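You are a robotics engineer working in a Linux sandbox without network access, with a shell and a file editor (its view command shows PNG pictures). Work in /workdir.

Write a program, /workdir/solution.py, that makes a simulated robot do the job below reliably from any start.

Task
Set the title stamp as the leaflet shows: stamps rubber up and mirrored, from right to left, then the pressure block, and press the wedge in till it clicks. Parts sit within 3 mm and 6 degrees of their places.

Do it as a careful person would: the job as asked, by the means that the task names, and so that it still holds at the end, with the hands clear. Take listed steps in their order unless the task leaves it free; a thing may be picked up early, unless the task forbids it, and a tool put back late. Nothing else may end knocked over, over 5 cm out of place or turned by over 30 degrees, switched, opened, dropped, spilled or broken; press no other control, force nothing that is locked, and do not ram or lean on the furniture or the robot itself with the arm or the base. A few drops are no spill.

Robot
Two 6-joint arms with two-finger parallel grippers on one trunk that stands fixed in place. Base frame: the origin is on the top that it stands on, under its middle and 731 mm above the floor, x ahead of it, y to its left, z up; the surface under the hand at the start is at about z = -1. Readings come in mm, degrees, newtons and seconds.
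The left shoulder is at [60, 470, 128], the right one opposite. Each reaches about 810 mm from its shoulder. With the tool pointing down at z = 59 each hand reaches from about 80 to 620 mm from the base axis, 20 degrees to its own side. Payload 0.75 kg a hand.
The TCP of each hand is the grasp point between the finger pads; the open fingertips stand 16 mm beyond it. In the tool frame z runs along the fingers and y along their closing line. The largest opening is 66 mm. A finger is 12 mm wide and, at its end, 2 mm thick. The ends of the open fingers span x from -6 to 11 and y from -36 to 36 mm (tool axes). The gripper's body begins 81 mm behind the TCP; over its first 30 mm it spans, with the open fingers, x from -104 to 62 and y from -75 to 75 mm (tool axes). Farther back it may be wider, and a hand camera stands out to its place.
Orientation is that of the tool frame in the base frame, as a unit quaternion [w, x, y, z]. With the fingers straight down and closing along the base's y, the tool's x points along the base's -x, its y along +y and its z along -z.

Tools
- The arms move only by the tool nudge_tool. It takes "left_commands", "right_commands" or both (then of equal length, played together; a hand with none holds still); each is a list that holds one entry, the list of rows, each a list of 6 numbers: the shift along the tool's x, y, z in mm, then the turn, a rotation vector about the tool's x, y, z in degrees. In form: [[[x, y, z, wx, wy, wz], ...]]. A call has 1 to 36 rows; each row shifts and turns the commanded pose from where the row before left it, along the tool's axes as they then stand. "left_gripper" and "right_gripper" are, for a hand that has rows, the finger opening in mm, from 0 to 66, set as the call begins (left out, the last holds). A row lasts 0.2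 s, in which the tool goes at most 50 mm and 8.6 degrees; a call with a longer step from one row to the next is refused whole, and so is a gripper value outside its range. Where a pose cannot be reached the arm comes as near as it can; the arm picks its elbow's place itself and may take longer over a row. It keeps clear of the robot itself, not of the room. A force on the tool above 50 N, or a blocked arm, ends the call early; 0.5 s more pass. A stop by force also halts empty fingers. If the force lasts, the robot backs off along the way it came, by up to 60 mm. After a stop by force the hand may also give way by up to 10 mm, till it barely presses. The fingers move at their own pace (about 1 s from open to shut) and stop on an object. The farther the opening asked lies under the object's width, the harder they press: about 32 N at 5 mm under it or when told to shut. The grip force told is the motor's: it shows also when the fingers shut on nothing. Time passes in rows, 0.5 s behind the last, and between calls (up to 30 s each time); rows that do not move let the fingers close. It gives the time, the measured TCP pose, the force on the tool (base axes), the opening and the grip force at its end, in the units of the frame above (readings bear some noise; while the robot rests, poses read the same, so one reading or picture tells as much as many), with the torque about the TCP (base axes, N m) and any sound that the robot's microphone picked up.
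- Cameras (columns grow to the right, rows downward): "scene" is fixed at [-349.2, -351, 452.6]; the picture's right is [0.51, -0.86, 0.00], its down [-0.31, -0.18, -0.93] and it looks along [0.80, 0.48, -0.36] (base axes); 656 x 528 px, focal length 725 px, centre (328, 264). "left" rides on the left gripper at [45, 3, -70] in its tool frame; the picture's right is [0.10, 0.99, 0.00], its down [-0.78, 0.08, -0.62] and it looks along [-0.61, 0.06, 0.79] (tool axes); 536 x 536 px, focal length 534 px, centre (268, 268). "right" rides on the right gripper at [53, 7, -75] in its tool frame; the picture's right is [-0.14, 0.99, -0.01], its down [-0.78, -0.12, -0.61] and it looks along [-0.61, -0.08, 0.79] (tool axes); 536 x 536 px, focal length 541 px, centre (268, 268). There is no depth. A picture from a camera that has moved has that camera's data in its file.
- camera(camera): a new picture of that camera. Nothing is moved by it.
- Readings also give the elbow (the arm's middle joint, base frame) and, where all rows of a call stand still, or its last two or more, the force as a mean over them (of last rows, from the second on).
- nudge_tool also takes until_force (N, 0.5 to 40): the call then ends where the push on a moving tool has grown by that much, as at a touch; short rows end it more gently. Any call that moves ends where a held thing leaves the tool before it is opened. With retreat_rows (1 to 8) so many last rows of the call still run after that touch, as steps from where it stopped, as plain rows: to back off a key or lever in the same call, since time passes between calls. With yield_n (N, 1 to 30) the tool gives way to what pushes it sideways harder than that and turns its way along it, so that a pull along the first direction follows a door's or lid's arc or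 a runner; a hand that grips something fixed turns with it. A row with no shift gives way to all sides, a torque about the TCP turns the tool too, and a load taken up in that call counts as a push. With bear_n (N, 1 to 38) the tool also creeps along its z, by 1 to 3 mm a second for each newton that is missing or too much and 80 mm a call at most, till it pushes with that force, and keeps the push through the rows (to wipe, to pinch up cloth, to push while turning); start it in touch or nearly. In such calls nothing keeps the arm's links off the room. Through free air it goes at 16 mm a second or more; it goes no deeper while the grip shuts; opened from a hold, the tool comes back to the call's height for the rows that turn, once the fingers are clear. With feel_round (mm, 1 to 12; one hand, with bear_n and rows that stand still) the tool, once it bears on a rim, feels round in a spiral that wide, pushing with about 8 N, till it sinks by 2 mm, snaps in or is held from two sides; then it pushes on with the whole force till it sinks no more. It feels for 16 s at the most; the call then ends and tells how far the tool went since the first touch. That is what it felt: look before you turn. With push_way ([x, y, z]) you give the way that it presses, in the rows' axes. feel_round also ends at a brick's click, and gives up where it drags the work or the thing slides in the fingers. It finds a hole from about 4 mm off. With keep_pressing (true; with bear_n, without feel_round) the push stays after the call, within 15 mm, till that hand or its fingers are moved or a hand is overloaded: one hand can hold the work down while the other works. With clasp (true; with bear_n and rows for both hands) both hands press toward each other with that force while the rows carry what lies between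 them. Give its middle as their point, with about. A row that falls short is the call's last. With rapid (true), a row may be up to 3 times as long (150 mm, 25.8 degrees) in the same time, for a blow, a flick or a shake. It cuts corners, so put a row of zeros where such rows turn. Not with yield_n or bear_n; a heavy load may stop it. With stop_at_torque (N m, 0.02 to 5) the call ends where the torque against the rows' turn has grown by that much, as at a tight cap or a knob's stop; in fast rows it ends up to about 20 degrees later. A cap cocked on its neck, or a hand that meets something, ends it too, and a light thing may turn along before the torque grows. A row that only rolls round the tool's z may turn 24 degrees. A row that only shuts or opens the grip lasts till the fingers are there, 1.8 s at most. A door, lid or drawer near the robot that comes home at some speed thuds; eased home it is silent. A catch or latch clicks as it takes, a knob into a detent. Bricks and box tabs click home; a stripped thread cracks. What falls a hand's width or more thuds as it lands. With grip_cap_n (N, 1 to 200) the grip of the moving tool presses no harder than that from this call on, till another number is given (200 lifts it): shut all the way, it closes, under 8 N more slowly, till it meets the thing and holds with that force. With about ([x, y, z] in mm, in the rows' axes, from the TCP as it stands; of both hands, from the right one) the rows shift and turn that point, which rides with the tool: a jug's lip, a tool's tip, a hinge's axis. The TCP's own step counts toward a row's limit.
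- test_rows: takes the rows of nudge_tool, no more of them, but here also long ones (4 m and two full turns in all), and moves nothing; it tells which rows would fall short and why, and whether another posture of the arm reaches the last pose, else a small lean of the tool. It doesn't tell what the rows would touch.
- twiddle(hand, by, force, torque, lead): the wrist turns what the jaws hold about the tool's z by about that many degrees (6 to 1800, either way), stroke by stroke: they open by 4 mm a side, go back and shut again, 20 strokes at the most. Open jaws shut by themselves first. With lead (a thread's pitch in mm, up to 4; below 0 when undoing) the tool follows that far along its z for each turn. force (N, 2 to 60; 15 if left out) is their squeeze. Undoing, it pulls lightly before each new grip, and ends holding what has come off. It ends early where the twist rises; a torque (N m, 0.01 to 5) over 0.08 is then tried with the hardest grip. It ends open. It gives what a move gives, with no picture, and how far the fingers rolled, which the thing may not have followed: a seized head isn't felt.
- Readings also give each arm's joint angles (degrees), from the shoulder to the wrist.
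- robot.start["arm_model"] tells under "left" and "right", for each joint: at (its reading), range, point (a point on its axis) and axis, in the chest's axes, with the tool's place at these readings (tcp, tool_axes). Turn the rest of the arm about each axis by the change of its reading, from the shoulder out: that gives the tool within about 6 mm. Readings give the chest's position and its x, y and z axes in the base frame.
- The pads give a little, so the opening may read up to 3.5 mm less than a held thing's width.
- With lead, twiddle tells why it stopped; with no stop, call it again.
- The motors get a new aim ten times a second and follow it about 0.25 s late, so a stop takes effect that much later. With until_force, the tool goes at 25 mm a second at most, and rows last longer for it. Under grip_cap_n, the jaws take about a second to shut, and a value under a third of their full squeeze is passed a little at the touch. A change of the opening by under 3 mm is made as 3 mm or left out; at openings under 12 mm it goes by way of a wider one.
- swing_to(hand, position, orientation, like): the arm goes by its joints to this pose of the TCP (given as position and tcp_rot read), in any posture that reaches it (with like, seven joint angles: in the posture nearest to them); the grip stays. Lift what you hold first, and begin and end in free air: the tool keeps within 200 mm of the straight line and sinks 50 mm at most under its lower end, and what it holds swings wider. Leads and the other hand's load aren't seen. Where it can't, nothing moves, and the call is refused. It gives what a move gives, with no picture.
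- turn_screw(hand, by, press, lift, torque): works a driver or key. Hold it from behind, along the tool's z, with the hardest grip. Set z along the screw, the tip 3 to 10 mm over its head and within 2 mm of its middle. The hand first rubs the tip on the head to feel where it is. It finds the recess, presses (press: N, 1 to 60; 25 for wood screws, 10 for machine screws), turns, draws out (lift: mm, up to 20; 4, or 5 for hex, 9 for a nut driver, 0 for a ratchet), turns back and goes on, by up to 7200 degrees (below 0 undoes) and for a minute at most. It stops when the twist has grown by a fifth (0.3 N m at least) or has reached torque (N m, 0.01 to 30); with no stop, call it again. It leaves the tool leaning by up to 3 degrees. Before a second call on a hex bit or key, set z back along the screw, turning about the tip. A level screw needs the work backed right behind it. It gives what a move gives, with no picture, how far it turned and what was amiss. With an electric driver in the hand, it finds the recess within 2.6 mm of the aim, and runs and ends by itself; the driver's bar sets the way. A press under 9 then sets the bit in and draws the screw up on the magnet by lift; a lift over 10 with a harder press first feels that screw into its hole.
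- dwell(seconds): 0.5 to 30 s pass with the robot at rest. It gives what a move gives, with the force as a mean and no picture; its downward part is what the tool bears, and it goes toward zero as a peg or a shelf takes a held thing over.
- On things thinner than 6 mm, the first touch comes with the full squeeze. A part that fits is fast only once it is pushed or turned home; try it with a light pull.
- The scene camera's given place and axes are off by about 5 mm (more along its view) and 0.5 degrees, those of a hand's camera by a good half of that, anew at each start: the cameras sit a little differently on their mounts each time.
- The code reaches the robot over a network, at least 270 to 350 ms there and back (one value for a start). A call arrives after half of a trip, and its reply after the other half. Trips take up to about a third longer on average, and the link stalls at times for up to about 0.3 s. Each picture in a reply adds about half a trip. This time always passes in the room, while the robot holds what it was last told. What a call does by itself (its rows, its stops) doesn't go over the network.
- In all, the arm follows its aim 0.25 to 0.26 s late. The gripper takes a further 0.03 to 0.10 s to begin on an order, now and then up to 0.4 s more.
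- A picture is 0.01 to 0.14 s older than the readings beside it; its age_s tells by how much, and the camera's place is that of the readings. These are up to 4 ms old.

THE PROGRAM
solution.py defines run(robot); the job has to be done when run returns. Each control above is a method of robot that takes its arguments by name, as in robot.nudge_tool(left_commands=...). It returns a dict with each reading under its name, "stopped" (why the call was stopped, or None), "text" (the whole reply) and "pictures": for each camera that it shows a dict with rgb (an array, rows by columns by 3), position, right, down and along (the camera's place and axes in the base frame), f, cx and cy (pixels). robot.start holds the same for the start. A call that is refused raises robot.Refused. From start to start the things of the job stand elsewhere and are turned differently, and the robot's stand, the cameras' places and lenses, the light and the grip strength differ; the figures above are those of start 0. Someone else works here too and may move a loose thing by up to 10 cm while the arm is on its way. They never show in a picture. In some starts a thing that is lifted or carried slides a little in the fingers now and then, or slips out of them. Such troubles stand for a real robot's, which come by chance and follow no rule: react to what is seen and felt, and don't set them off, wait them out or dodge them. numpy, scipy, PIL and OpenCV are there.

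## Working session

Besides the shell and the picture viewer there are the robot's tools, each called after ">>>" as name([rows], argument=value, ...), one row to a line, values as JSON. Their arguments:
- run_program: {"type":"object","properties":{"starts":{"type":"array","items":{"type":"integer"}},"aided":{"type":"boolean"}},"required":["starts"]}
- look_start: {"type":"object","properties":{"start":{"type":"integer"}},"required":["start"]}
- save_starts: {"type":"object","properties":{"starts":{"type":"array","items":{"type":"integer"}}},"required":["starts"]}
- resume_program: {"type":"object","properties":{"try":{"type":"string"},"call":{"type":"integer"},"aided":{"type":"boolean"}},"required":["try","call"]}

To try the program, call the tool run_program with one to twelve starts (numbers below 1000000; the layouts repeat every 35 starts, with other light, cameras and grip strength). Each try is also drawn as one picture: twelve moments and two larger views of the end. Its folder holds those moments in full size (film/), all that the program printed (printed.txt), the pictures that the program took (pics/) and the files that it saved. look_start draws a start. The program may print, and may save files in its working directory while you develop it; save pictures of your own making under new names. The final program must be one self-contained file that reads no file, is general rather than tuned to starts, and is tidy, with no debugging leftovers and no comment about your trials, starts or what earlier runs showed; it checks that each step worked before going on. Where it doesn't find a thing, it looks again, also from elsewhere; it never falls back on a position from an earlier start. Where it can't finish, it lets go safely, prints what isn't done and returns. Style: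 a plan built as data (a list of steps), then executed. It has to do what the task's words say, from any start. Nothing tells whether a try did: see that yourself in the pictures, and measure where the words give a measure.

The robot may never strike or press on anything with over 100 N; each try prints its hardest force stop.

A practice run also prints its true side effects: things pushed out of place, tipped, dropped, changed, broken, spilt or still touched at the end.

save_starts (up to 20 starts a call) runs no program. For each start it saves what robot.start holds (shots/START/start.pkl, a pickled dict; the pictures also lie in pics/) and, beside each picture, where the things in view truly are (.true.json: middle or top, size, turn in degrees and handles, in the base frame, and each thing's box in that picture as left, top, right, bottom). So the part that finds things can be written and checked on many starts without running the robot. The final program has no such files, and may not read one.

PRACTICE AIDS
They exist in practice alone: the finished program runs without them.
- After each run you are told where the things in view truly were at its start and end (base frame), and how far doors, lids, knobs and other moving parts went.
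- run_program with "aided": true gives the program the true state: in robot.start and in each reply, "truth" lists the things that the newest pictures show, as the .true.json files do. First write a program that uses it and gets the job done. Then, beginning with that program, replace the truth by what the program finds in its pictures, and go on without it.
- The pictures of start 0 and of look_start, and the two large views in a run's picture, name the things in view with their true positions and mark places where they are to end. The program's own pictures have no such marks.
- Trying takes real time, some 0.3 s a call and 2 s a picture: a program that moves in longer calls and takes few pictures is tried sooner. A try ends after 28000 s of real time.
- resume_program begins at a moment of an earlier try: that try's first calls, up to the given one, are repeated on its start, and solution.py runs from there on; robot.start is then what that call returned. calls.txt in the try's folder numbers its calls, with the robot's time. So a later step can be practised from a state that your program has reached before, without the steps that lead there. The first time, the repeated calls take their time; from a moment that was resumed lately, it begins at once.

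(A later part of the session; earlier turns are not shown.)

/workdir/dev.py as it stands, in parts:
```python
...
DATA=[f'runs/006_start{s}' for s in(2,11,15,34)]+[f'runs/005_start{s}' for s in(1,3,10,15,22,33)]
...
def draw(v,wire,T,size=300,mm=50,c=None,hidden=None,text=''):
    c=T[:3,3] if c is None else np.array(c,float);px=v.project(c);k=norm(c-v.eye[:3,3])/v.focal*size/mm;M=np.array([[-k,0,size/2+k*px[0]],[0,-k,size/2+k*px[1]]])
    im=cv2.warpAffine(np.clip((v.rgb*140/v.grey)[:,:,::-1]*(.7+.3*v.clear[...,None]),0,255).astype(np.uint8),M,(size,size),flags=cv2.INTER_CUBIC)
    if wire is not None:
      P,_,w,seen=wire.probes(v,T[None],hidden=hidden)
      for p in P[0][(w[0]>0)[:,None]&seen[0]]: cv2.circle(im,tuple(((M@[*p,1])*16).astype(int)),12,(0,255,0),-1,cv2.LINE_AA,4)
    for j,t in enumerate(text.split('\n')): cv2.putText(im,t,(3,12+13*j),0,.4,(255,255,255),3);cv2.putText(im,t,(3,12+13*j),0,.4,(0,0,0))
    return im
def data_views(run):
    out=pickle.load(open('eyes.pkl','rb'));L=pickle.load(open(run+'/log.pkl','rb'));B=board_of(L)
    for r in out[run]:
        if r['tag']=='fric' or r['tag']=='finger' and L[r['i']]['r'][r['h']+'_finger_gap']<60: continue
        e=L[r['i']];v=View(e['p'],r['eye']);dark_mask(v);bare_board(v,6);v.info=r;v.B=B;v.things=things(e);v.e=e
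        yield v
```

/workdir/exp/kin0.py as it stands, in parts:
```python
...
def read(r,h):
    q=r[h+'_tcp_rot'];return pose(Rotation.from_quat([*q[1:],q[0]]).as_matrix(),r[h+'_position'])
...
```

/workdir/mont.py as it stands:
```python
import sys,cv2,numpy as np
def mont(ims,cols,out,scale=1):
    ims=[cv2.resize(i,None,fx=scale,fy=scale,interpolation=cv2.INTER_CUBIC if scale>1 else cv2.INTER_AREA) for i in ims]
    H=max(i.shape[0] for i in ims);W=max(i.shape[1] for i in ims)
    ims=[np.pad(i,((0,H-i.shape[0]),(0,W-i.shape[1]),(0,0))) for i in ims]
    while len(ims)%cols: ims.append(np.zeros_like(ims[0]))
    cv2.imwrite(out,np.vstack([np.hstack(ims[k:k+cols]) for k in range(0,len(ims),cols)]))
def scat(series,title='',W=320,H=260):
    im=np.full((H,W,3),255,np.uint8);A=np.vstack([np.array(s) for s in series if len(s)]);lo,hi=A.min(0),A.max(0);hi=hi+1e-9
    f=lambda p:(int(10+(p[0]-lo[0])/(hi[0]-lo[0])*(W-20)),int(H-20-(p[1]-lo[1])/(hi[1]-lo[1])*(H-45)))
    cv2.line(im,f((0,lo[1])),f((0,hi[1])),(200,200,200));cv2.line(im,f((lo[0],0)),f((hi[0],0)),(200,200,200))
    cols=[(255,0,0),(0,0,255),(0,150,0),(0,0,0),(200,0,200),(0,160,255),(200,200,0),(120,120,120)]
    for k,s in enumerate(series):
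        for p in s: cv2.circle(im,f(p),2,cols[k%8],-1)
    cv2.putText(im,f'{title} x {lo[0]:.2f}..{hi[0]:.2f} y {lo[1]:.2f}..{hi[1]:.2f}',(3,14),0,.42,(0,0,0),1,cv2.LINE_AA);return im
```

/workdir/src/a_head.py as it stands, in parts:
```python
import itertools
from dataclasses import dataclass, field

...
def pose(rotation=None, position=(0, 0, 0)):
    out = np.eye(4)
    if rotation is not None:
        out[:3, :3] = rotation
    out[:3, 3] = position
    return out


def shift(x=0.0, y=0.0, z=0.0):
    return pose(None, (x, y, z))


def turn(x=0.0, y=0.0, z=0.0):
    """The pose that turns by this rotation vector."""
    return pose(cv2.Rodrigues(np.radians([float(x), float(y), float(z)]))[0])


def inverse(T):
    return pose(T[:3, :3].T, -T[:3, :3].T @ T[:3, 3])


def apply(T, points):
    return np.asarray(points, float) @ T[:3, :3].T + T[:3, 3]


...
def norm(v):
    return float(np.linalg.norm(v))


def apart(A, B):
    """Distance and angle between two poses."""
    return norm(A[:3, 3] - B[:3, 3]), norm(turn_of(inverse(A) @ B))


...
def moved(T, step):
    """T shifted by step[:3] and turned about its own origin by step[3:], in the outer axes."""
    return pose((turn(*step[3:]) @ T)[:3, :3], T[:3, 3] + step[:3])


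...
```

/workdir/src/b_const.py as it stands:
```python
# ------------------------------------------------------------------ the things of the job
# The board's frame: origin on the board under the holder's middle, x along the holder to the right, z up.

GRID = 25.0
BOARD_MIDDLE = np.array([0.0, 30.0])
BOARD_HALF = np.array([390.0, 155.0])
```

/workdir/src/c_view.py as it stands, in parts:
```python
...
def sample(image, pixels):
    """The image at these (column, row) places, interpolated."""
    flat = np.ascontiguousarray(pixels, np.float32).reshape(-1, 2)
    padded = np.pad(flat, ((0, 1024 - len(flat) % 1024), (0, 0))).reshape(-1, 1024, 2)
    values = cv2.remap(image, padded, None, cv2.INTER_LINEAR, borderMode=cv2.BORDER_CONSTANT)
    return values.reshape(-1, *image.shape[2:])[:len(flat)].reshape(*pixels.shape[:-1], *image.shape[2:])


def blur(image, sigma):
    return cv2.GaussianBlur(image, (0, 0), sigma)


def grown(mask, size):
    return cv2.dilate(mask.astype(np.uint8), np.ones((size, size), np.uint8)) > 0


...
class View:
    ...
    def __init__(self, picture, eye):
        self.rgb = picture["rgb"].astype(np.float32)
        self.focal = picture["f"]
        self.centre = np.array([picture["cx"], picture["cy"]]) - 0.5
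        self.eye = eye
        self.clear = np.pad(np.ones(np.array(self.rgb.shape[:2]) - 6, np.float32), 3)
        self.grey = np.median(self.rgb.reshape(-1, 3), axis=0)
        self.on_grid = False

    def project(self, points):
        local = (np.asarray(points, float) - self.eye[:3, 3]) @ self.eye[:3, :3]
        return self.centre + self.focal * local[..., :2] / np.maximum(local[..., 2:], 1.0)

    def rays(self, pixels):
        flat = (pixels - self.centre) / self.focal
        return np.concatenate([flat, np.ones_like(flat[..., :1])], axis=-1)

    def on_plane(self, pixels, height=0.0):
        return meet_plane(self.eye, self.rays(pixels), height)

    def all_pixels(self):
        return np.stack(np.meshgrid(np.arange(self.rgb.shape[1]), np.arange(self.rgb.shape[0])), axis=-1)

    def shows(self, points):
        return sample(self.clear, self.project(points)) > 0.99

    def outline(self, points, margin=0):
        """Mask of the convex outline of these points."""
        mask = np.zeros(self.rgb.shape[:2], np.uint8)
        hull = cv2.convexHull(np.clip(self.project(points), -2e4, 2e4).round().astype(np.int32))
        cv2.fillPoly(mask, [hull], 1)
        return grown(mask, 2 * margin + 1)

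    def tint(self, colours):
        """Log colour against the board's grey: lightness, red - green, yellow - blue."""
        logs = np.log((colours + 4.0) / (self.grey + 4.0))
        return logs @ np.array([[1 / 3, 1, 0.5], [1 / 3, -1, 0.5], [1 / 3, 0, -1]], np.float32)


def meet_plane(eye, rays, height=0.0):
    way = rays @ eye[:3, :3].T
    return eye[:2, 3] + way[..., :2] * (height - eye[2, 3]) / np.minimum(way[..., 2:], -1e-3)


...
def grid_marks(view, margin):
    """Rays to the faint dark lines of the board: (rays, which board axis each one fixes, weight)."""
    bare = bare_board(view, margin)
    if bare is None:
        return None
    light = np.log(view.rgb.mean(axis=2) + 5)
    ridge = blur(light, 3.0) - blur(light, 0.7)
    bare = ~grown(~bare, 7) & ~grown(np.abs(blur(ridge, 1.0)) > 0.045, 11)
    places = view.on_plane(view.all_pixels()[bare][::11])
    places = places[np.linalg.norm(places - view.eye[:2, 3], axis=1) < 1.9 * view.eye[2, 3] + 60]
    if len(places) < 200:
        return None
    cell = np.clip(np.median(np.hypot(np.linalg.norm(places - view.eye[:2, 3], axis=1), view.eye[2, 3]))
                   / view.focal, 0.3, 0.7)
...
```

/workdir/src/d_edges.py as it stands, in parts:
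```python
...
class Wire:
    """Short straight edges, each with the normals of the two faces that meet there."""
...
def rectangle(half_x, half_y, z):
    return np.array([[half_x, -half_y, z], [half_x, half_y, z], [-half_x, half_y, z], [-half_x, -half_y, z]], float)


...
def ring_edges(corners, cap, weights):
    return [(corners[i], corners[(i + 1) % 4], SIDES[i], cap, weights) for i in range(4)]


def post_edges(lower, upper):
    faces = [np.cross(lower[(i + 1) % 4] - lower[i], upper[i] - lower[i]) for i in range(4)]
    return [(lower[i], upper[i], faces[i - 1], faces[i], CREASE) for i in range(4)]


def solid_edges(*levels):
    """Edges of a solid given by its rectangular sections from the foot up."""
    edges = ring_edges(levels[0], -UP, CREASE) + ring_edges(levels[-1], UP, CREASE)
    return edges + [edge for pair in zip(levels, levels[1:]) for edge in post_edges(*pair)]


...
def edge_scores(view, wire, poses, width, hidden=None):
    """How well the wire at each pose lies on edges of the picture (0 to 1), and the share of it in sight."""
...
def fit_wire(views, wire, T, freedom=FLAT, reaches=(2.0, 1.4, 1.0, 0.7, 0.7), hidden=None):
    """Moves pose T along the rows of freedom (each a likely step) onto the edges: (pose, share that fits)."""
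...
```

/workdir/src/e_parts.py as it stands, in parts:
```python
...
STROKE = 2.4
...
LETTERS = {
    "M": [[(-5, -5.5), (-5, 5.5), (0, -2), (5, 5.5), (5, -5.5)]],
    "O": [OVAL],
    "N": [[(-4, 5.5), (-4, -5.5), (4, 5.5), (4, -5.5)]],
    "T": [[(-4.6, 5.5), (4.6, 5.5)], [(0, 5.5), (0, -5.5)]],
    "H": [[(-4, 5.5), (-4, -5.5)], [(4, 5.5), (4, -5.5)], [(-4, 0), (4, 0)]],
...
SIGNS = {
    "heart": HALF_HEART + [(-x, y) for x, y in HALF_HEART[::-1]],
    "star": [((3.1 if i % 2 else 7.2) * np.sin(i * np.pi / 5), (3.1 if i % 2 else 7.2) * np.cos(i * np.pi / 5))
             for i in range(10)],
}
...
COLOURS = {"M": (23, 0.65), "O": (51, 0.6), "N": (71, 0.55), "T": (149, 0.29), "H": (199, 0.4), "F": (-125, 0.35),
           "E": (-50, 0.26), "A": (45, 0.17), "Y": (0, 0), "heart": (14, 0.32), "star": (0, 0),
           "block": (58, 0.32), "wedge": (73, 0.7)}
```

View /workdir/view/a.png

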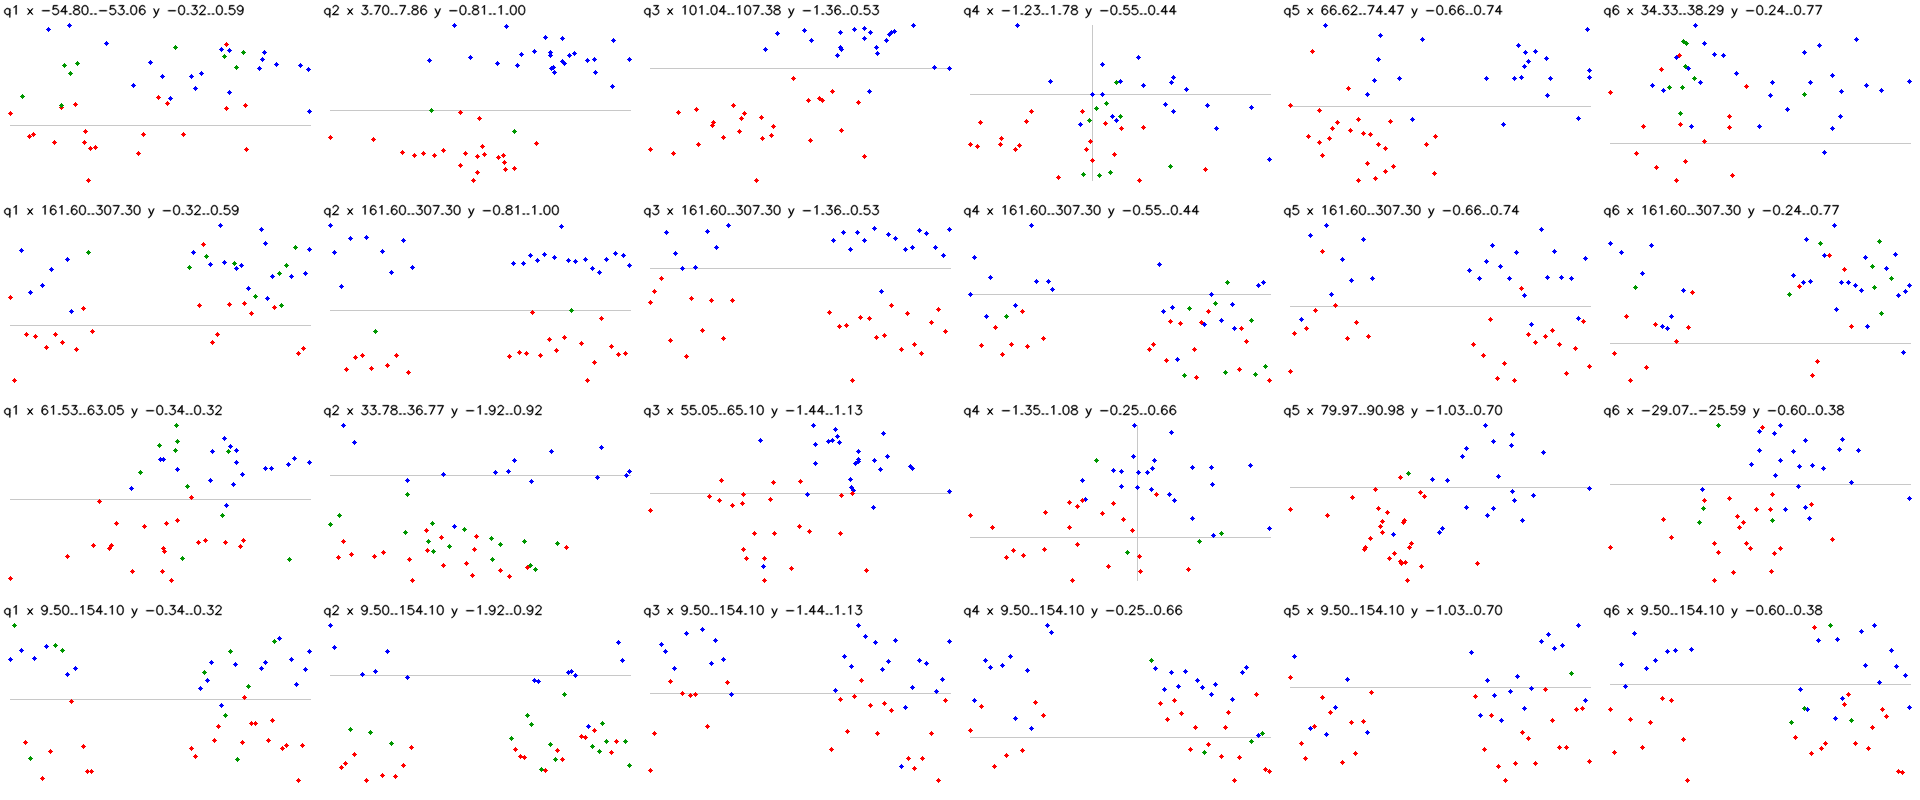

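```bash
cd /workdir
cat >> src/e_parts.py <<'E'
GLYPHS = list(LETTERS) + list(SIGNS)
GLYPH_HEIGHT = 14.1


@lru_cache(None)
def glyph_bitmap(name):
    """The mirrored sign as it looks on the rubber: 20 x 20 mm at 10 pixels a mm, rows along +y."""
    bitmap = np.zeros((201, 201), np.uint8)
    lines = [np.round(np.multiply(line, 10) + 100).astype(np.int32) for line in LETTERS.get(name) or [SIGNS[name]]]
    if name in LETTERS:
        return cv2.polylines(bitmap, lines, False, 1, int(10 * STROKE))
    return cv2.fillPoly(bitmap, lines, 1)


def glyph_edges(name):
    edges = []
    for contour in cv2.findContours(glyph_bitmap(name), cv2.RETR_LIST, cv2.CHAIN_APPROX_NONE)[0]:
        corners = [np.r_[(p[0] - 100) / 10, GLYPH_HEIGHT] for p in cv2.approxPolyDP(contour, 1.2, True)]
        edges += [(a, b, UP, UP, (0, 0, 0, 0.7)) for a, b in zip(corners, np.roll(corners, 1, 0)) if norm(a - b) > 1.2]
    return edges


FACE_SPOTS = np.array([(x, y) for x in np.arange(-7.5, 8, 0.5) for y in np.arange(-7.5, 8, 0.5) if np.hypot(x, y) < 8])


def standardised(values):
    values = values - values.mean(axis=-1, keepdims=True)
    return values / (np.linalg.norm(values, axis=-1, keepdims=True) + 1e-6)


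@lru_cache(None)
def glyph_templates(step):
    """Lightness at FACE_SPOTS of every glyph, turned in steps of so many degrees: [glyph, turn, spot]."""
    spots = np.array([FACE_SPOTS @ turn(z=angle)[:2, :2] for angle in range(0, 360, step)]) * 10 + 100
    return standardised(np.array([sample(blur(1 - np.float32(glyph_bitmap(g)), 5), spots) for g in GLYPHS]))


def box_corners(half):
    return np.array(list(itertools.product((-1, 1), repeat=3))) * half


class Kind:
    """One sort of part. Its frame: origin in its middle, axes those of the holder when it is set."""

    def __init__(self, name):
        self.name, self.is_stamp = name, name in GLYPHS
        flat, on_edge, over = turn(y=90), turn(x=90), turn(x=180)
        if self.is_stamp:
            self.half, self.grip_height = np.array([9, 9, 14.5]), 3.5
            foot, top, pad = rectangle(8.8, 8.8, -14.5), rectangle(8.8, 8.8, 12), rectangle(8.5, 8.5, 13.5)
            edges = (ring_edges(foot, -UP, CREASE) + post_edges(foot, top) + ring_edges(top, UP, FIRST_FACE)
                     + ring_edges(pad, UP, RIM))
            self.outlines = [(flat, 360), (over, 90), (np.eye(4), 90)]
        elif name == "block":
            self.half, self.grip_height = np.array([7.0, 9, 13]), 4.5
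            edges = solid_edges(rectangle(6.8, 8.8, -12.8), rectangle(6.8, 8.8, 12.8))
            self.outlines = [(np.eye(4), 180), (flat, 180), (on_edge, 180)]
        else:
            self.half, self.grip_height = np.array([5.0, 9, 16]), 6.0
            edges = solid_edges(rectangle(3, 8.85, -15.8), rectangle(4.8, 8.85, -6.8), rectangle(4.8, 8.85, 15.8))
            self.outlines = [(flat, 360), (on_edge, 360), (np.eye(4), 180), (over, 180)]
        self.rough_wire = Wire(edges, piece=30)
        self.body_wire = Wire(edges)
        self.wire = Wire(edges + glyph_edges(name)) if self.is_stamp else self.body_wire
        self.twins = [np.eye(4)] + [turn(z=180)] * (name in ("O", "N", "H", "block", "wedge"))
        faces = [n for n in np.vstack([np.eye(3), -np.eye(3)]) if not (self.is_stamp and n[2] > 0)]
        self.paint_normals = np.repeat(faces, 4, axis=0)
        self.paint_spots = self.half * [n + 0.62 * (a * np.roll(n, 1) + b * np.roll(n, 2))
                                        for n in faces for a in (-1, 1) for b in (-1, 1)]

    def resting(self, stance, x, y, yaw, level):
        """Its pose on a level surface."""
        return shift(x, y, level + np.abs(stance[2, :3]) @ self.half) @ turn(z=yaw) @ stance

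    def likeness(self, tints):
        """How much each colour looks like its body's, 0 to 1."""
        hue, saturation = COLOURS[self.name]
        found = np.hypot(tints[..., 1], tints[..., 2])
        if not saturation:
            return np.exp(-(found / 0.08) ** 2)
        off = (np.degrees(np.arctan2(tints[..., 2], tints[..., 1])) - hue + 180) % 360 - 180
        ratio = np.log((found + 0.01) / saturation)
        return np.exp(-(off / (16 if 0 < hue < 90 else 28)) ** 4 - (ratio / 0.8) ** 4)


KINDS = {name: Kind(name) for name in COLOURS}


@dataclass(eq=False)
class Part:
    kind: Kind
    pose: np.ndarray
    score: float = 1.0

    @property
    def place(self):
        return self.pose[:3, 3]

    @property
    def box(self):
        return self.pose, self.kind.half

    @property
    def corners(self):
        return apply(self.pose, box_corners(self.kind.half))

    @property
    def upright(self):
        return self.pose[2, 2] > 0.8


def holder_wire():
    mark = rectangle(5.1, 2.6, HOLDER_TOP) + [-106.4, -14.2, 0]
    return Wire(ring_edges(rectangle(*HOLDER_HALF, HOLDER_TOP), UP, (0, 1, 1, 0.7))
                + ring_edges(rectangle(*CHANNEL_HALF + 1.5, HOLDER_TOP), UP, (0, 0, 0.4, 0))
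                + ring_edges(rectangle(*CHANNEL_HALF, HOLDER_TOP - 1.5), UP, (0, 0, 0.2, 0.4))
                + ring_edges(mark, UP, (0, 3, 3, 3)), piece=20)


HOLDER_WIRE = holder_wire()

E
cat >> src/b_const.py <<'E'
TABLE_LEVEL = -18.0
HOLDER_HALF, HOLDER_TOP = np.array([119.5, 17.4]), 22.0
CHANNEL_HALF, CHANNEL_FLOOR = np.array([111.5, 9.35]), 10.0
FENCE_HALF = np.array([129.0, 27.0, 9.0])

E
sed -i 's/^from dataclasses import dataclass, field/from dataclasses import dataclass\nfrom functools import lru_cache/' src/a_head.py
cat > src/f_find.py <<'E'
# ------------------------------------------------------------------ finding parts in a picture


def level_at(place):
    """Height of the surface under this place: the board's or the table's."""
    return 0.0 if np.all(np.abs(place[:2] - BOARD_MIDDLE) < BOARD_HALF + 2) else TABLE_LEVEL


def plane_cells(view, height, near=None):
    """Millimetre cells of a level plane, over what the view shows of the work area or round a near place."""
    places = view.on_plane(view.all_pixels()[::8, ::8], height).reshape(-1, 2)
    reach = 1.7 * (view.eye[2, 3] - height) + 60
    low = np.max([places.min(0), view.eye[:2, 3] - reach, BOARD_MIDDLE - BOARD_HALF - 130], axis=0)
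    high = np.min([places.max(0), view.eye[:2, 3] + reach, BOARD_MIDDLE + BOARD_HALF + [130, 45]], axis=0)
    if near is not None:
        low, high = np.maximum(low, near[:2] - 45), np.minimum(high, near[:2] + 45)
    spans = [np.arange(a, max(b, a + 2)) for a, b in zip(low, high)]
    return np.stack(np.meshgrid(*spans, [height], indexing="ij"), axis=-1)[:, :, 0]


def peaks_of(cells, strength, least, most):
    peaks = (strength > least) & (strength >= cv2.dilate(strength, np.ones((15, 15))))
    return cells[peaks][np.argsort(-strength[peaks])[:most]]


def paint_scores(view, kind, poses):
    """How well the colours on the faces in sight suit this kind, for each pose."""
    likeness = np.float32(kind.likeness(view.tints))
    points = kind.paint_spots @ poses[:, :3, :3].swapaxes(-1, -2) + poses[:, None, :3, 3]
    sight = view.eye[:3, 3] - points
    facing = (kind.paint_normals @ poses[:, :3, :3].swapaxes(-1, -2) * sight).sum(-1) / np.linalg.norm(sight, axis=-1)
    pixels = view.project(points)
    weights = np.maximum(facing - 0.15, 0) * sample(view.clear, pixels)
    return ((weights * sample(likeness, pixels)).sum(axis=1) + 0.1) / (weights.sum(axis=1) + 0.2)


def read_face(view, T):
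    """Match of the rubber face at pose T with every glyph in each quarter turn: [glyph, turn]."""
    pixels = view.project(apply(T, np.c_[FACE_SPOTS, np.full(len(FACE_SPOTS), GLYPH_HEIGHT)]))
    seen = sample(view.clear, pixels) > 0.99
    eye = apply(inverse(T), view.eye[:3, 3])
    if seen.mean() < 0.8 or eye[2] - GLYPH_HEIGHT < 0.2 * norm(eye):
        return np.zeros((len(GLYPHS), 4))
    return standardised(glyph_templates(90)[..., seen]) @ standardised(sample(view.light, pixels)[seen])


def standing_stamps(view, level, near=None):
    """Stamps that stand rubber up on this level, found and named by their dark glyphs."""
    cells = plane_cells(view, level + 14.5 + GLYPH_HEIGHT, near)
    light = sample(view.light, view.project(cells))
    ink = 1 - (light + 1) / (cv2.morphologyEx(light, cv2.MORPH_CLOSE, np.ones((13, 13))) + 1)
    ink = blur(np.maximum(ink - 0.15, 0) * view.shows(cells), 4.0)
    nudges = np.array([(x, y, 0) for x in np.arange(-4.5, 5, 0.75) for y in np.arange(-4.5, 5, 0.75)])
    found = []
    for seed in peaks_of(cells, ink, 0.04, 40):
        patches = sample(view.light, view.project((seed + nudges)[:, None] + np.pad(FACE_SPOTS, ((0, 0), (0, 1)))))
        match = glyph_templates(10) @ standardised(patches).T
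        glyph, angle, nudge = np.unravel_index(match.argmax(), match.shape)
        if match.max() < 0.6:
            continue
        kind = KINDS[GLYPHS[glyph]]
        T, share = fit_wire([view], kind.wire, kind.resting(np.eye(4), *(seed + nudges[nudge])[:2], 10 * angle, level))
        match = read_face(view, T)
        paint = paint_scores(view, kind, T[None])[0]
        if match[glyph, 0] >= max(0.72, match.max()) and share > 0.55 and paint > 0.2:
            found.append(Part(kind, T, 1 + match[glyph, 0]))
    return found


def odd_patches(view, level, known, near=None):
    """Places that differ from the bare surface and that no known box explains, each with its colours."""
    pixels = view.all_pixels()
    tints = view.tints
    board = view.outline(rectangle(*BOARD_HALF, 0) + [*BOARD_MIDDLE, 0], clip_to=view.on_plane(pixels))
    free = (view.clear > 0) & (board if level == 0 else ~grown(board, 5))
    for T, half in known:
        free &= ~view.covers(T, half + 1.5)
    if free.sum() < 500:
        return []
    ground = np.median(tints[free], axis=0)
    colour = np.hypot(tints[..., 1] - ground[1], tints[..., 2] - ground[2]) / 0.15
    detail = np.abs(tints[..., 0] - blur(tints[..., 0], 6.0)) / 0.1
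    odd = np.maximum(np.clip(colour - 0.4, 0, 1) * free, np.clip(detail - 0.5, 0, 1) * ~grown(~free, 17))
    cells = plane_cells(view, level + 10, near)
    patches = []
    for seed in peaks_of(cells, blur(sample(np.float32(odd), view.project(cells)), 7.0), 0.15, 6):
        spots = view.project(seed + np.pad(FACE_SPOTS[::3], ((0, 0), (0, 1))))
        patches.append((seed, sample(tints, spots)))
    return patches


def outline_score(views, kind, T):
    """How well a part at this pose explains the views, by edges and colour, and the share of it in sight."""
    scores = [(*edge_scores(view, kind.body_wire, T[None], 1.5), paint_scores(view, kind, T[None])) for view in views]
    edges, share, paint = np.mean(scores, axis=0)[:, 0]
    return edges * (0.4 + 0.6 * paint), share


def best_outline(view, kind, seed, level):
    """The resting pose of this kind near the seed that suits the picture best."""
    nudges = np.array([shift(x, y) for x in np.arange(-8, 9, 2.0) for y in np.arange(-8, 9, 2.0)])
    width = max(2.0, 1.5 * view.focal / norm(seed - view.eye[:3, 3]))
    fits = []
    for stance, span in kind.outlines:
        poses = np.array([kind.resting(stance, *seed[:2], yaw, level) for yaw in range(0, span, 10)])
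        poses = (nudges[:, None] @ poses).reshape(-1, 4, 4)
        paint = paint_scores(view, kind, poses)
        poses, paint = poses[paint >= np.median(paint)], paint[paint >= np.median(paint)]
        rough = poses[np.argmax(edge_scores(view, kind.rough_wire, poses, width)[0] * (0.4 + 0.6 * paint))]
        for way in (0, 180)[:1 + (span == 360)]:
            T = fit_wire([view], kind.body_wire, moved(rough, np.r_[0, 0, 0, 0, 0, way]))[0]
            score, share = outline_score([view], kind, T)
            fits.append(Part(kind, T, score * (share > 0.7)))
    return max(fits, key=lambda part: part.score)


def find_parts(view, fixed, names, level=0.0, near=None):
    """All standing stamps in the view, and the parts with these names however they lie."""
    found = standing_stamps(view, level, near)
    for seed, tints in odd_patches(view, level, fixed + [part.box for part in found], near) if names else []:
        if any(norm(part.place[:2] - seed[:2]) < 16 for part in found):
            continue
        fits = [best_outline(view, KINDS[name], seed, level) for name in names
                if KINDS[name].likeness(tints).mean() > 0.25]
        best = max(fits, key=lambda part: part.score, default=None)
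        if best and best.score > LEAST_OUTLINE_SCORE and not (best.kind.is_stamp and best.upright):
            found.append(best)
    return [part for part in found if level > 0 or level_at(part.place) == level]


LEAST_OUTLINE_SCORE = 0.25

E
python3 - <<'E'
s=open('/workdir/src/c_view.py').read()
a=s.index('    def outline(');b=s.index('    def tint(')
s=s[:a]+'''    def covers(self, T, half):
        """Mask of the pixels that look at this box."""
        height, width = self.clear.shape
        far = apply(self.eye, 2000 * self.rays(self.all_pixels()[::2, ::2]))
        return cv2.resize(np.uint8(behind_box(self.eye[:3, 3], far, T, half)), (width, height)) > 0

    @cached_property
    def tints(self):
        return self.tint(blur(self.rgb, 1.2))

'''+s[b:]
s=s.replace('''def meet_plane(''','''def behind_box(eye, points, T, half):
    """Whether the box stands between the eye and each point."""
    start = apply(inverse(T), eye)
    way = apply(inverse(T), points) - start + 1e-9
    first, second = (-half - start) / way, (half - start) / way
    enter, leave = np.minimum(first, second).max(axis=-1), np.maximum(first, second).min(axis=-1)
    return (enter < leave) & (leave > 0) & (enter < 1)


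def meet_plane(''')
s=s.replace('''        self.focal = picture''','''        self.light = self.rgb.mean(axis=2)
        self.focal = picture''').replace("np.log(view.rgb.mean(axis=2) + 5)","np.log(view.light + 5)")
open('/workdir/src/c_view.py','w').write(s)
s=open('/workdir/src/f_find.py').read()
s=s.replace('''    pixels = view.all_pixels()
    tints = view.tints
    board = view.outline(rectangle(*BOARD_HALF, 0) + [*BOARD_MIDDLE, 0], clip_to=view.on_plane(pixels))
''','''    tints = view.tints
    board = view.covers(shift(*BOARD_MIDDLE, level / 2), np.r_[BOARD_HALF, 0.1 - level / 2])
''')
open('/workdir/src/f_find.py','w').write(s)
E
sed -i 's/^from functools import lru_cache/from functools import cached_property, lru_cache/' src/a_head.py
cat > t14.py <<'E'
from dev import *
import sys
FIX=[(shift(z=11),np.r_[HOLDER_HALF,11]),(np.eye(4),FENCE_HALF)]
ims=[];stat={};t0=time.time();n=0
for run in DATA[:4]+DATA[6:9]:
    for v in list(data_views(run))[::1]:
        if v.info['tag']=='holder':continue
        F=find_parts(v,FIX,[k for k in KINDS if k not in 'AY']);n+=1;used=set()
        for t in v.things:
            if 'size' not in t or max(t['size'])>40: continue
            T=inverse(v.B)@shift(*t['centre'])@turn(z=t['yaw']);c=T[:3,3]
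            m=[f for f in F if norm(f.place-c)<6];used|=set(m);k=t['name'].split()[-1];d=norm(c-v.eye[:3,3])
            vis=v.shows(c+box_corners([10,10,14])).all() and norm(c[:2]-v.eye[:2,3])<1.2*v.eye[2,3]
            key=(k,'near' if d<220 else 'far')
            if not m:
                if vis: stat.setdefault(key+('miss',),[]).append(0);ims.append(draw(v,None,T,200,60,text=f"miss {run[5:]} {v.info['i']}"))
                continue
            f=m[0];ok=f.kind.name==k if k in('block','wedge') else f.kind.is_stamp
            ok=ok and (min(apart(T@w,f.pose)[1] for w in f.kind.twins)<5 if not t['tilt'] else abs(f.pose[2,0])>.9 and f.pose[:3,2]@T[:3,0]<-.99)
            stat.setdefault(key+('ok' if ok else 'wrong',),[]).append(f.score)
            if not ok: ims.append(draw(v,f.kind.wire,f.pose,200,60,text=f"wrong {run[5:]} {v.info['i']}\n{f.kind.name} {f.score:.2f} d{d:.0f}"))
        for f in set(F)-used: stat.setdefault(('false',),[]).append(f.score);ims.append(draw(v,f.kind.wire,f.pose,200,60,text=f"false {run[5:]} {v.info['i']}\n{f.kind.name} {f.score:.2f}"))
print(n,(time.time()-t0)/n)
for k in sorted(stat):print(k,len(stat[k]),np.percentile(stat[k],[0,10,50,100]))
mont(ims[::len(ims)//36+1],9,'view/a.png')
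E
python3 t14.py
```

```text
186 2.123335720390402
('block', 'far', 'ok') 26 [0.44 0.49 0.6  0.66]
('block', 'far', 'wrong') 3 [0.48 0.51 0.59 0.62]
('block', 'near', 'ok') 13 [0.41 0.47 0.6  0.69]
('block', 'near', 'wrong') 2 [0.39 0.39 0.42 0.45]
('false',) 108 [0.25 0.27 0.33 1.95]
('peg', 'far', 'miss') 4 [0. 0. 0. 0.]
('peg', 'far', 'ok') 29 [1.85 1.94 1.98 1.98]
('peg', 'near', 'miss') 1 [0. 0. 0. 0.]
('peg', 'near', 'ok') 18 [1.83 1.86 1.93 1.98]
('peg', 'near', 'wrong') 1 [0.31 0.31 0.31 0.31]
('stamp', 'far', 'miss') 43 [0. 0. 0. 0.]
('stamp', 'far', 'ok') 154 [1.75 1.84 1.97 1.99]
('stamp', 'far', 'wrong') 16 [0.27 0.28 0.35 0.62]
('stamp', 'near', 'miss') 18 [0. 0. 0. 0.]
('stamp', 'near', 'ok') 83 [1.74 1.83 1.91 1.96]
('stamp', 'near', 'wrong') 5 [0.28 0.29 0.31 0.37]
('wedge', 'far', 'ok') 23 [0.44 0.5  0.62 0.78]
('wedge', 'far', 'wrong') 10 [0.46 0.59 0.62 0.66]
('wedge', 'near', 'miss') 2 [0. 0. 0. 0.]
('wedge', 'near', 'ok') 10 [0.49 0.49 0.59 0.66]
('wedge', 'near', 'wrong') 5 [0.5  0.5  0.56 0.61]
```

View /workdir/view/a.png

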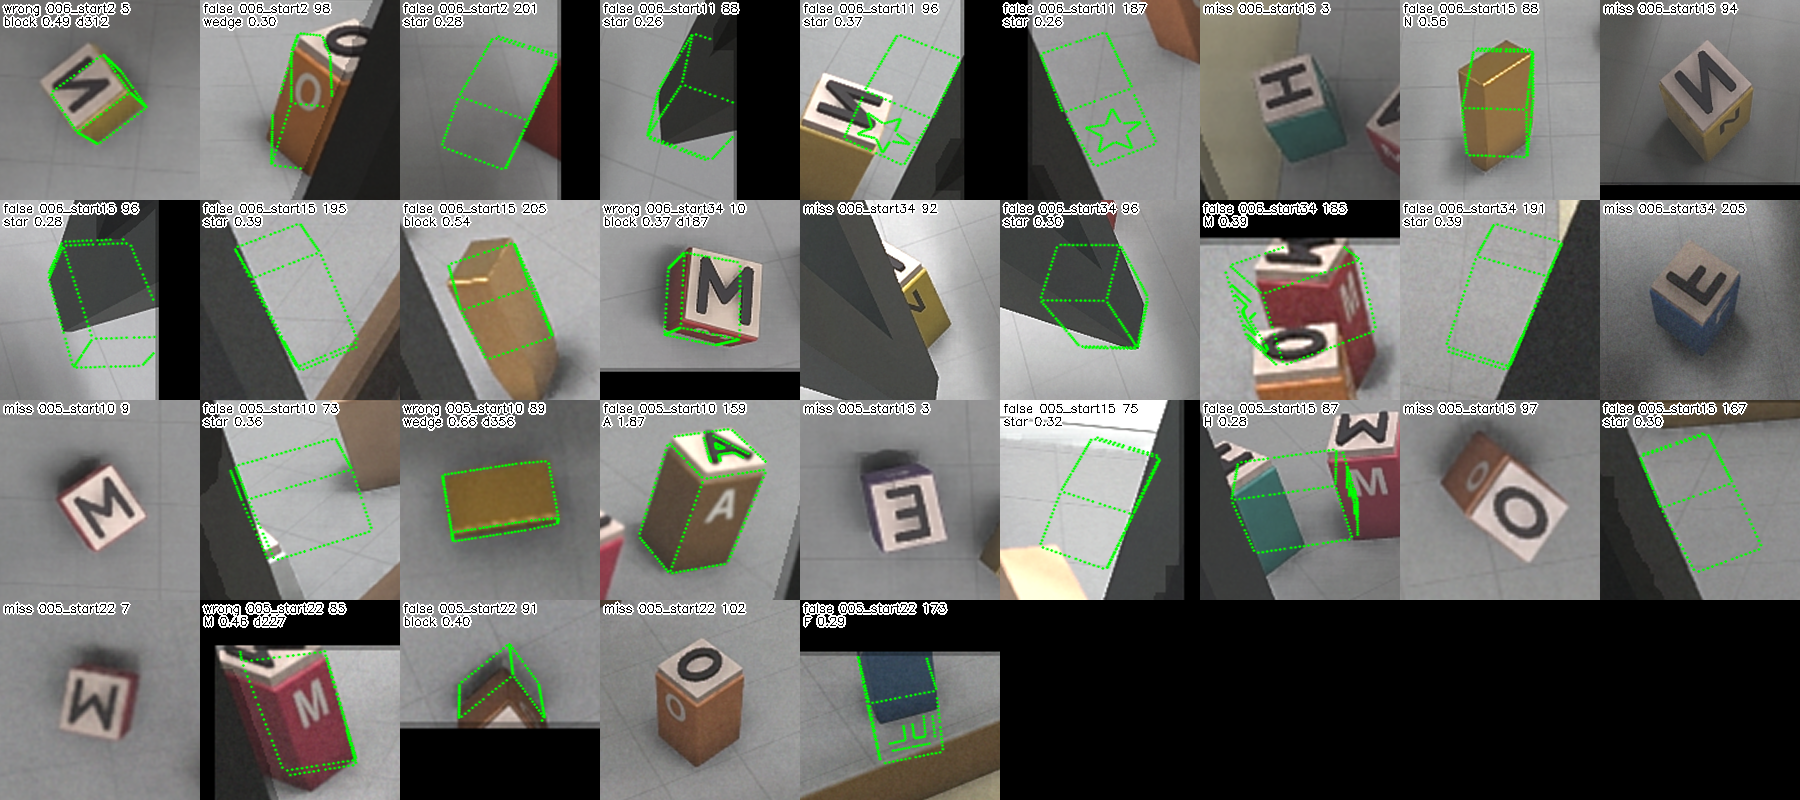

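```bash
cd /workdir; ls; wc -l src/*.py dev.py t14.py
```

```text
dev.py
exp
eyes.pkl
k0.py
mont.py
pics
runs
shots
solution.py
src
start0
survey.py
survey2.py
t1.py
t10.py
t11.py
t12.py
t13.py
t14.py
t2.py
t3.py
t4.py
t5.py
t6.py
t7.py
t8.py
t9.py
tops.pkl
view
   64 src/a_head.py
   12 src/b_const.py
  193 src/c_view.py
  117 src/d_edges.py
  147 src/e_parts.py
  131 src/f_find.py
   96 src/g_arm.py
   45 dev.py
   25 t14.py
  830 total
```

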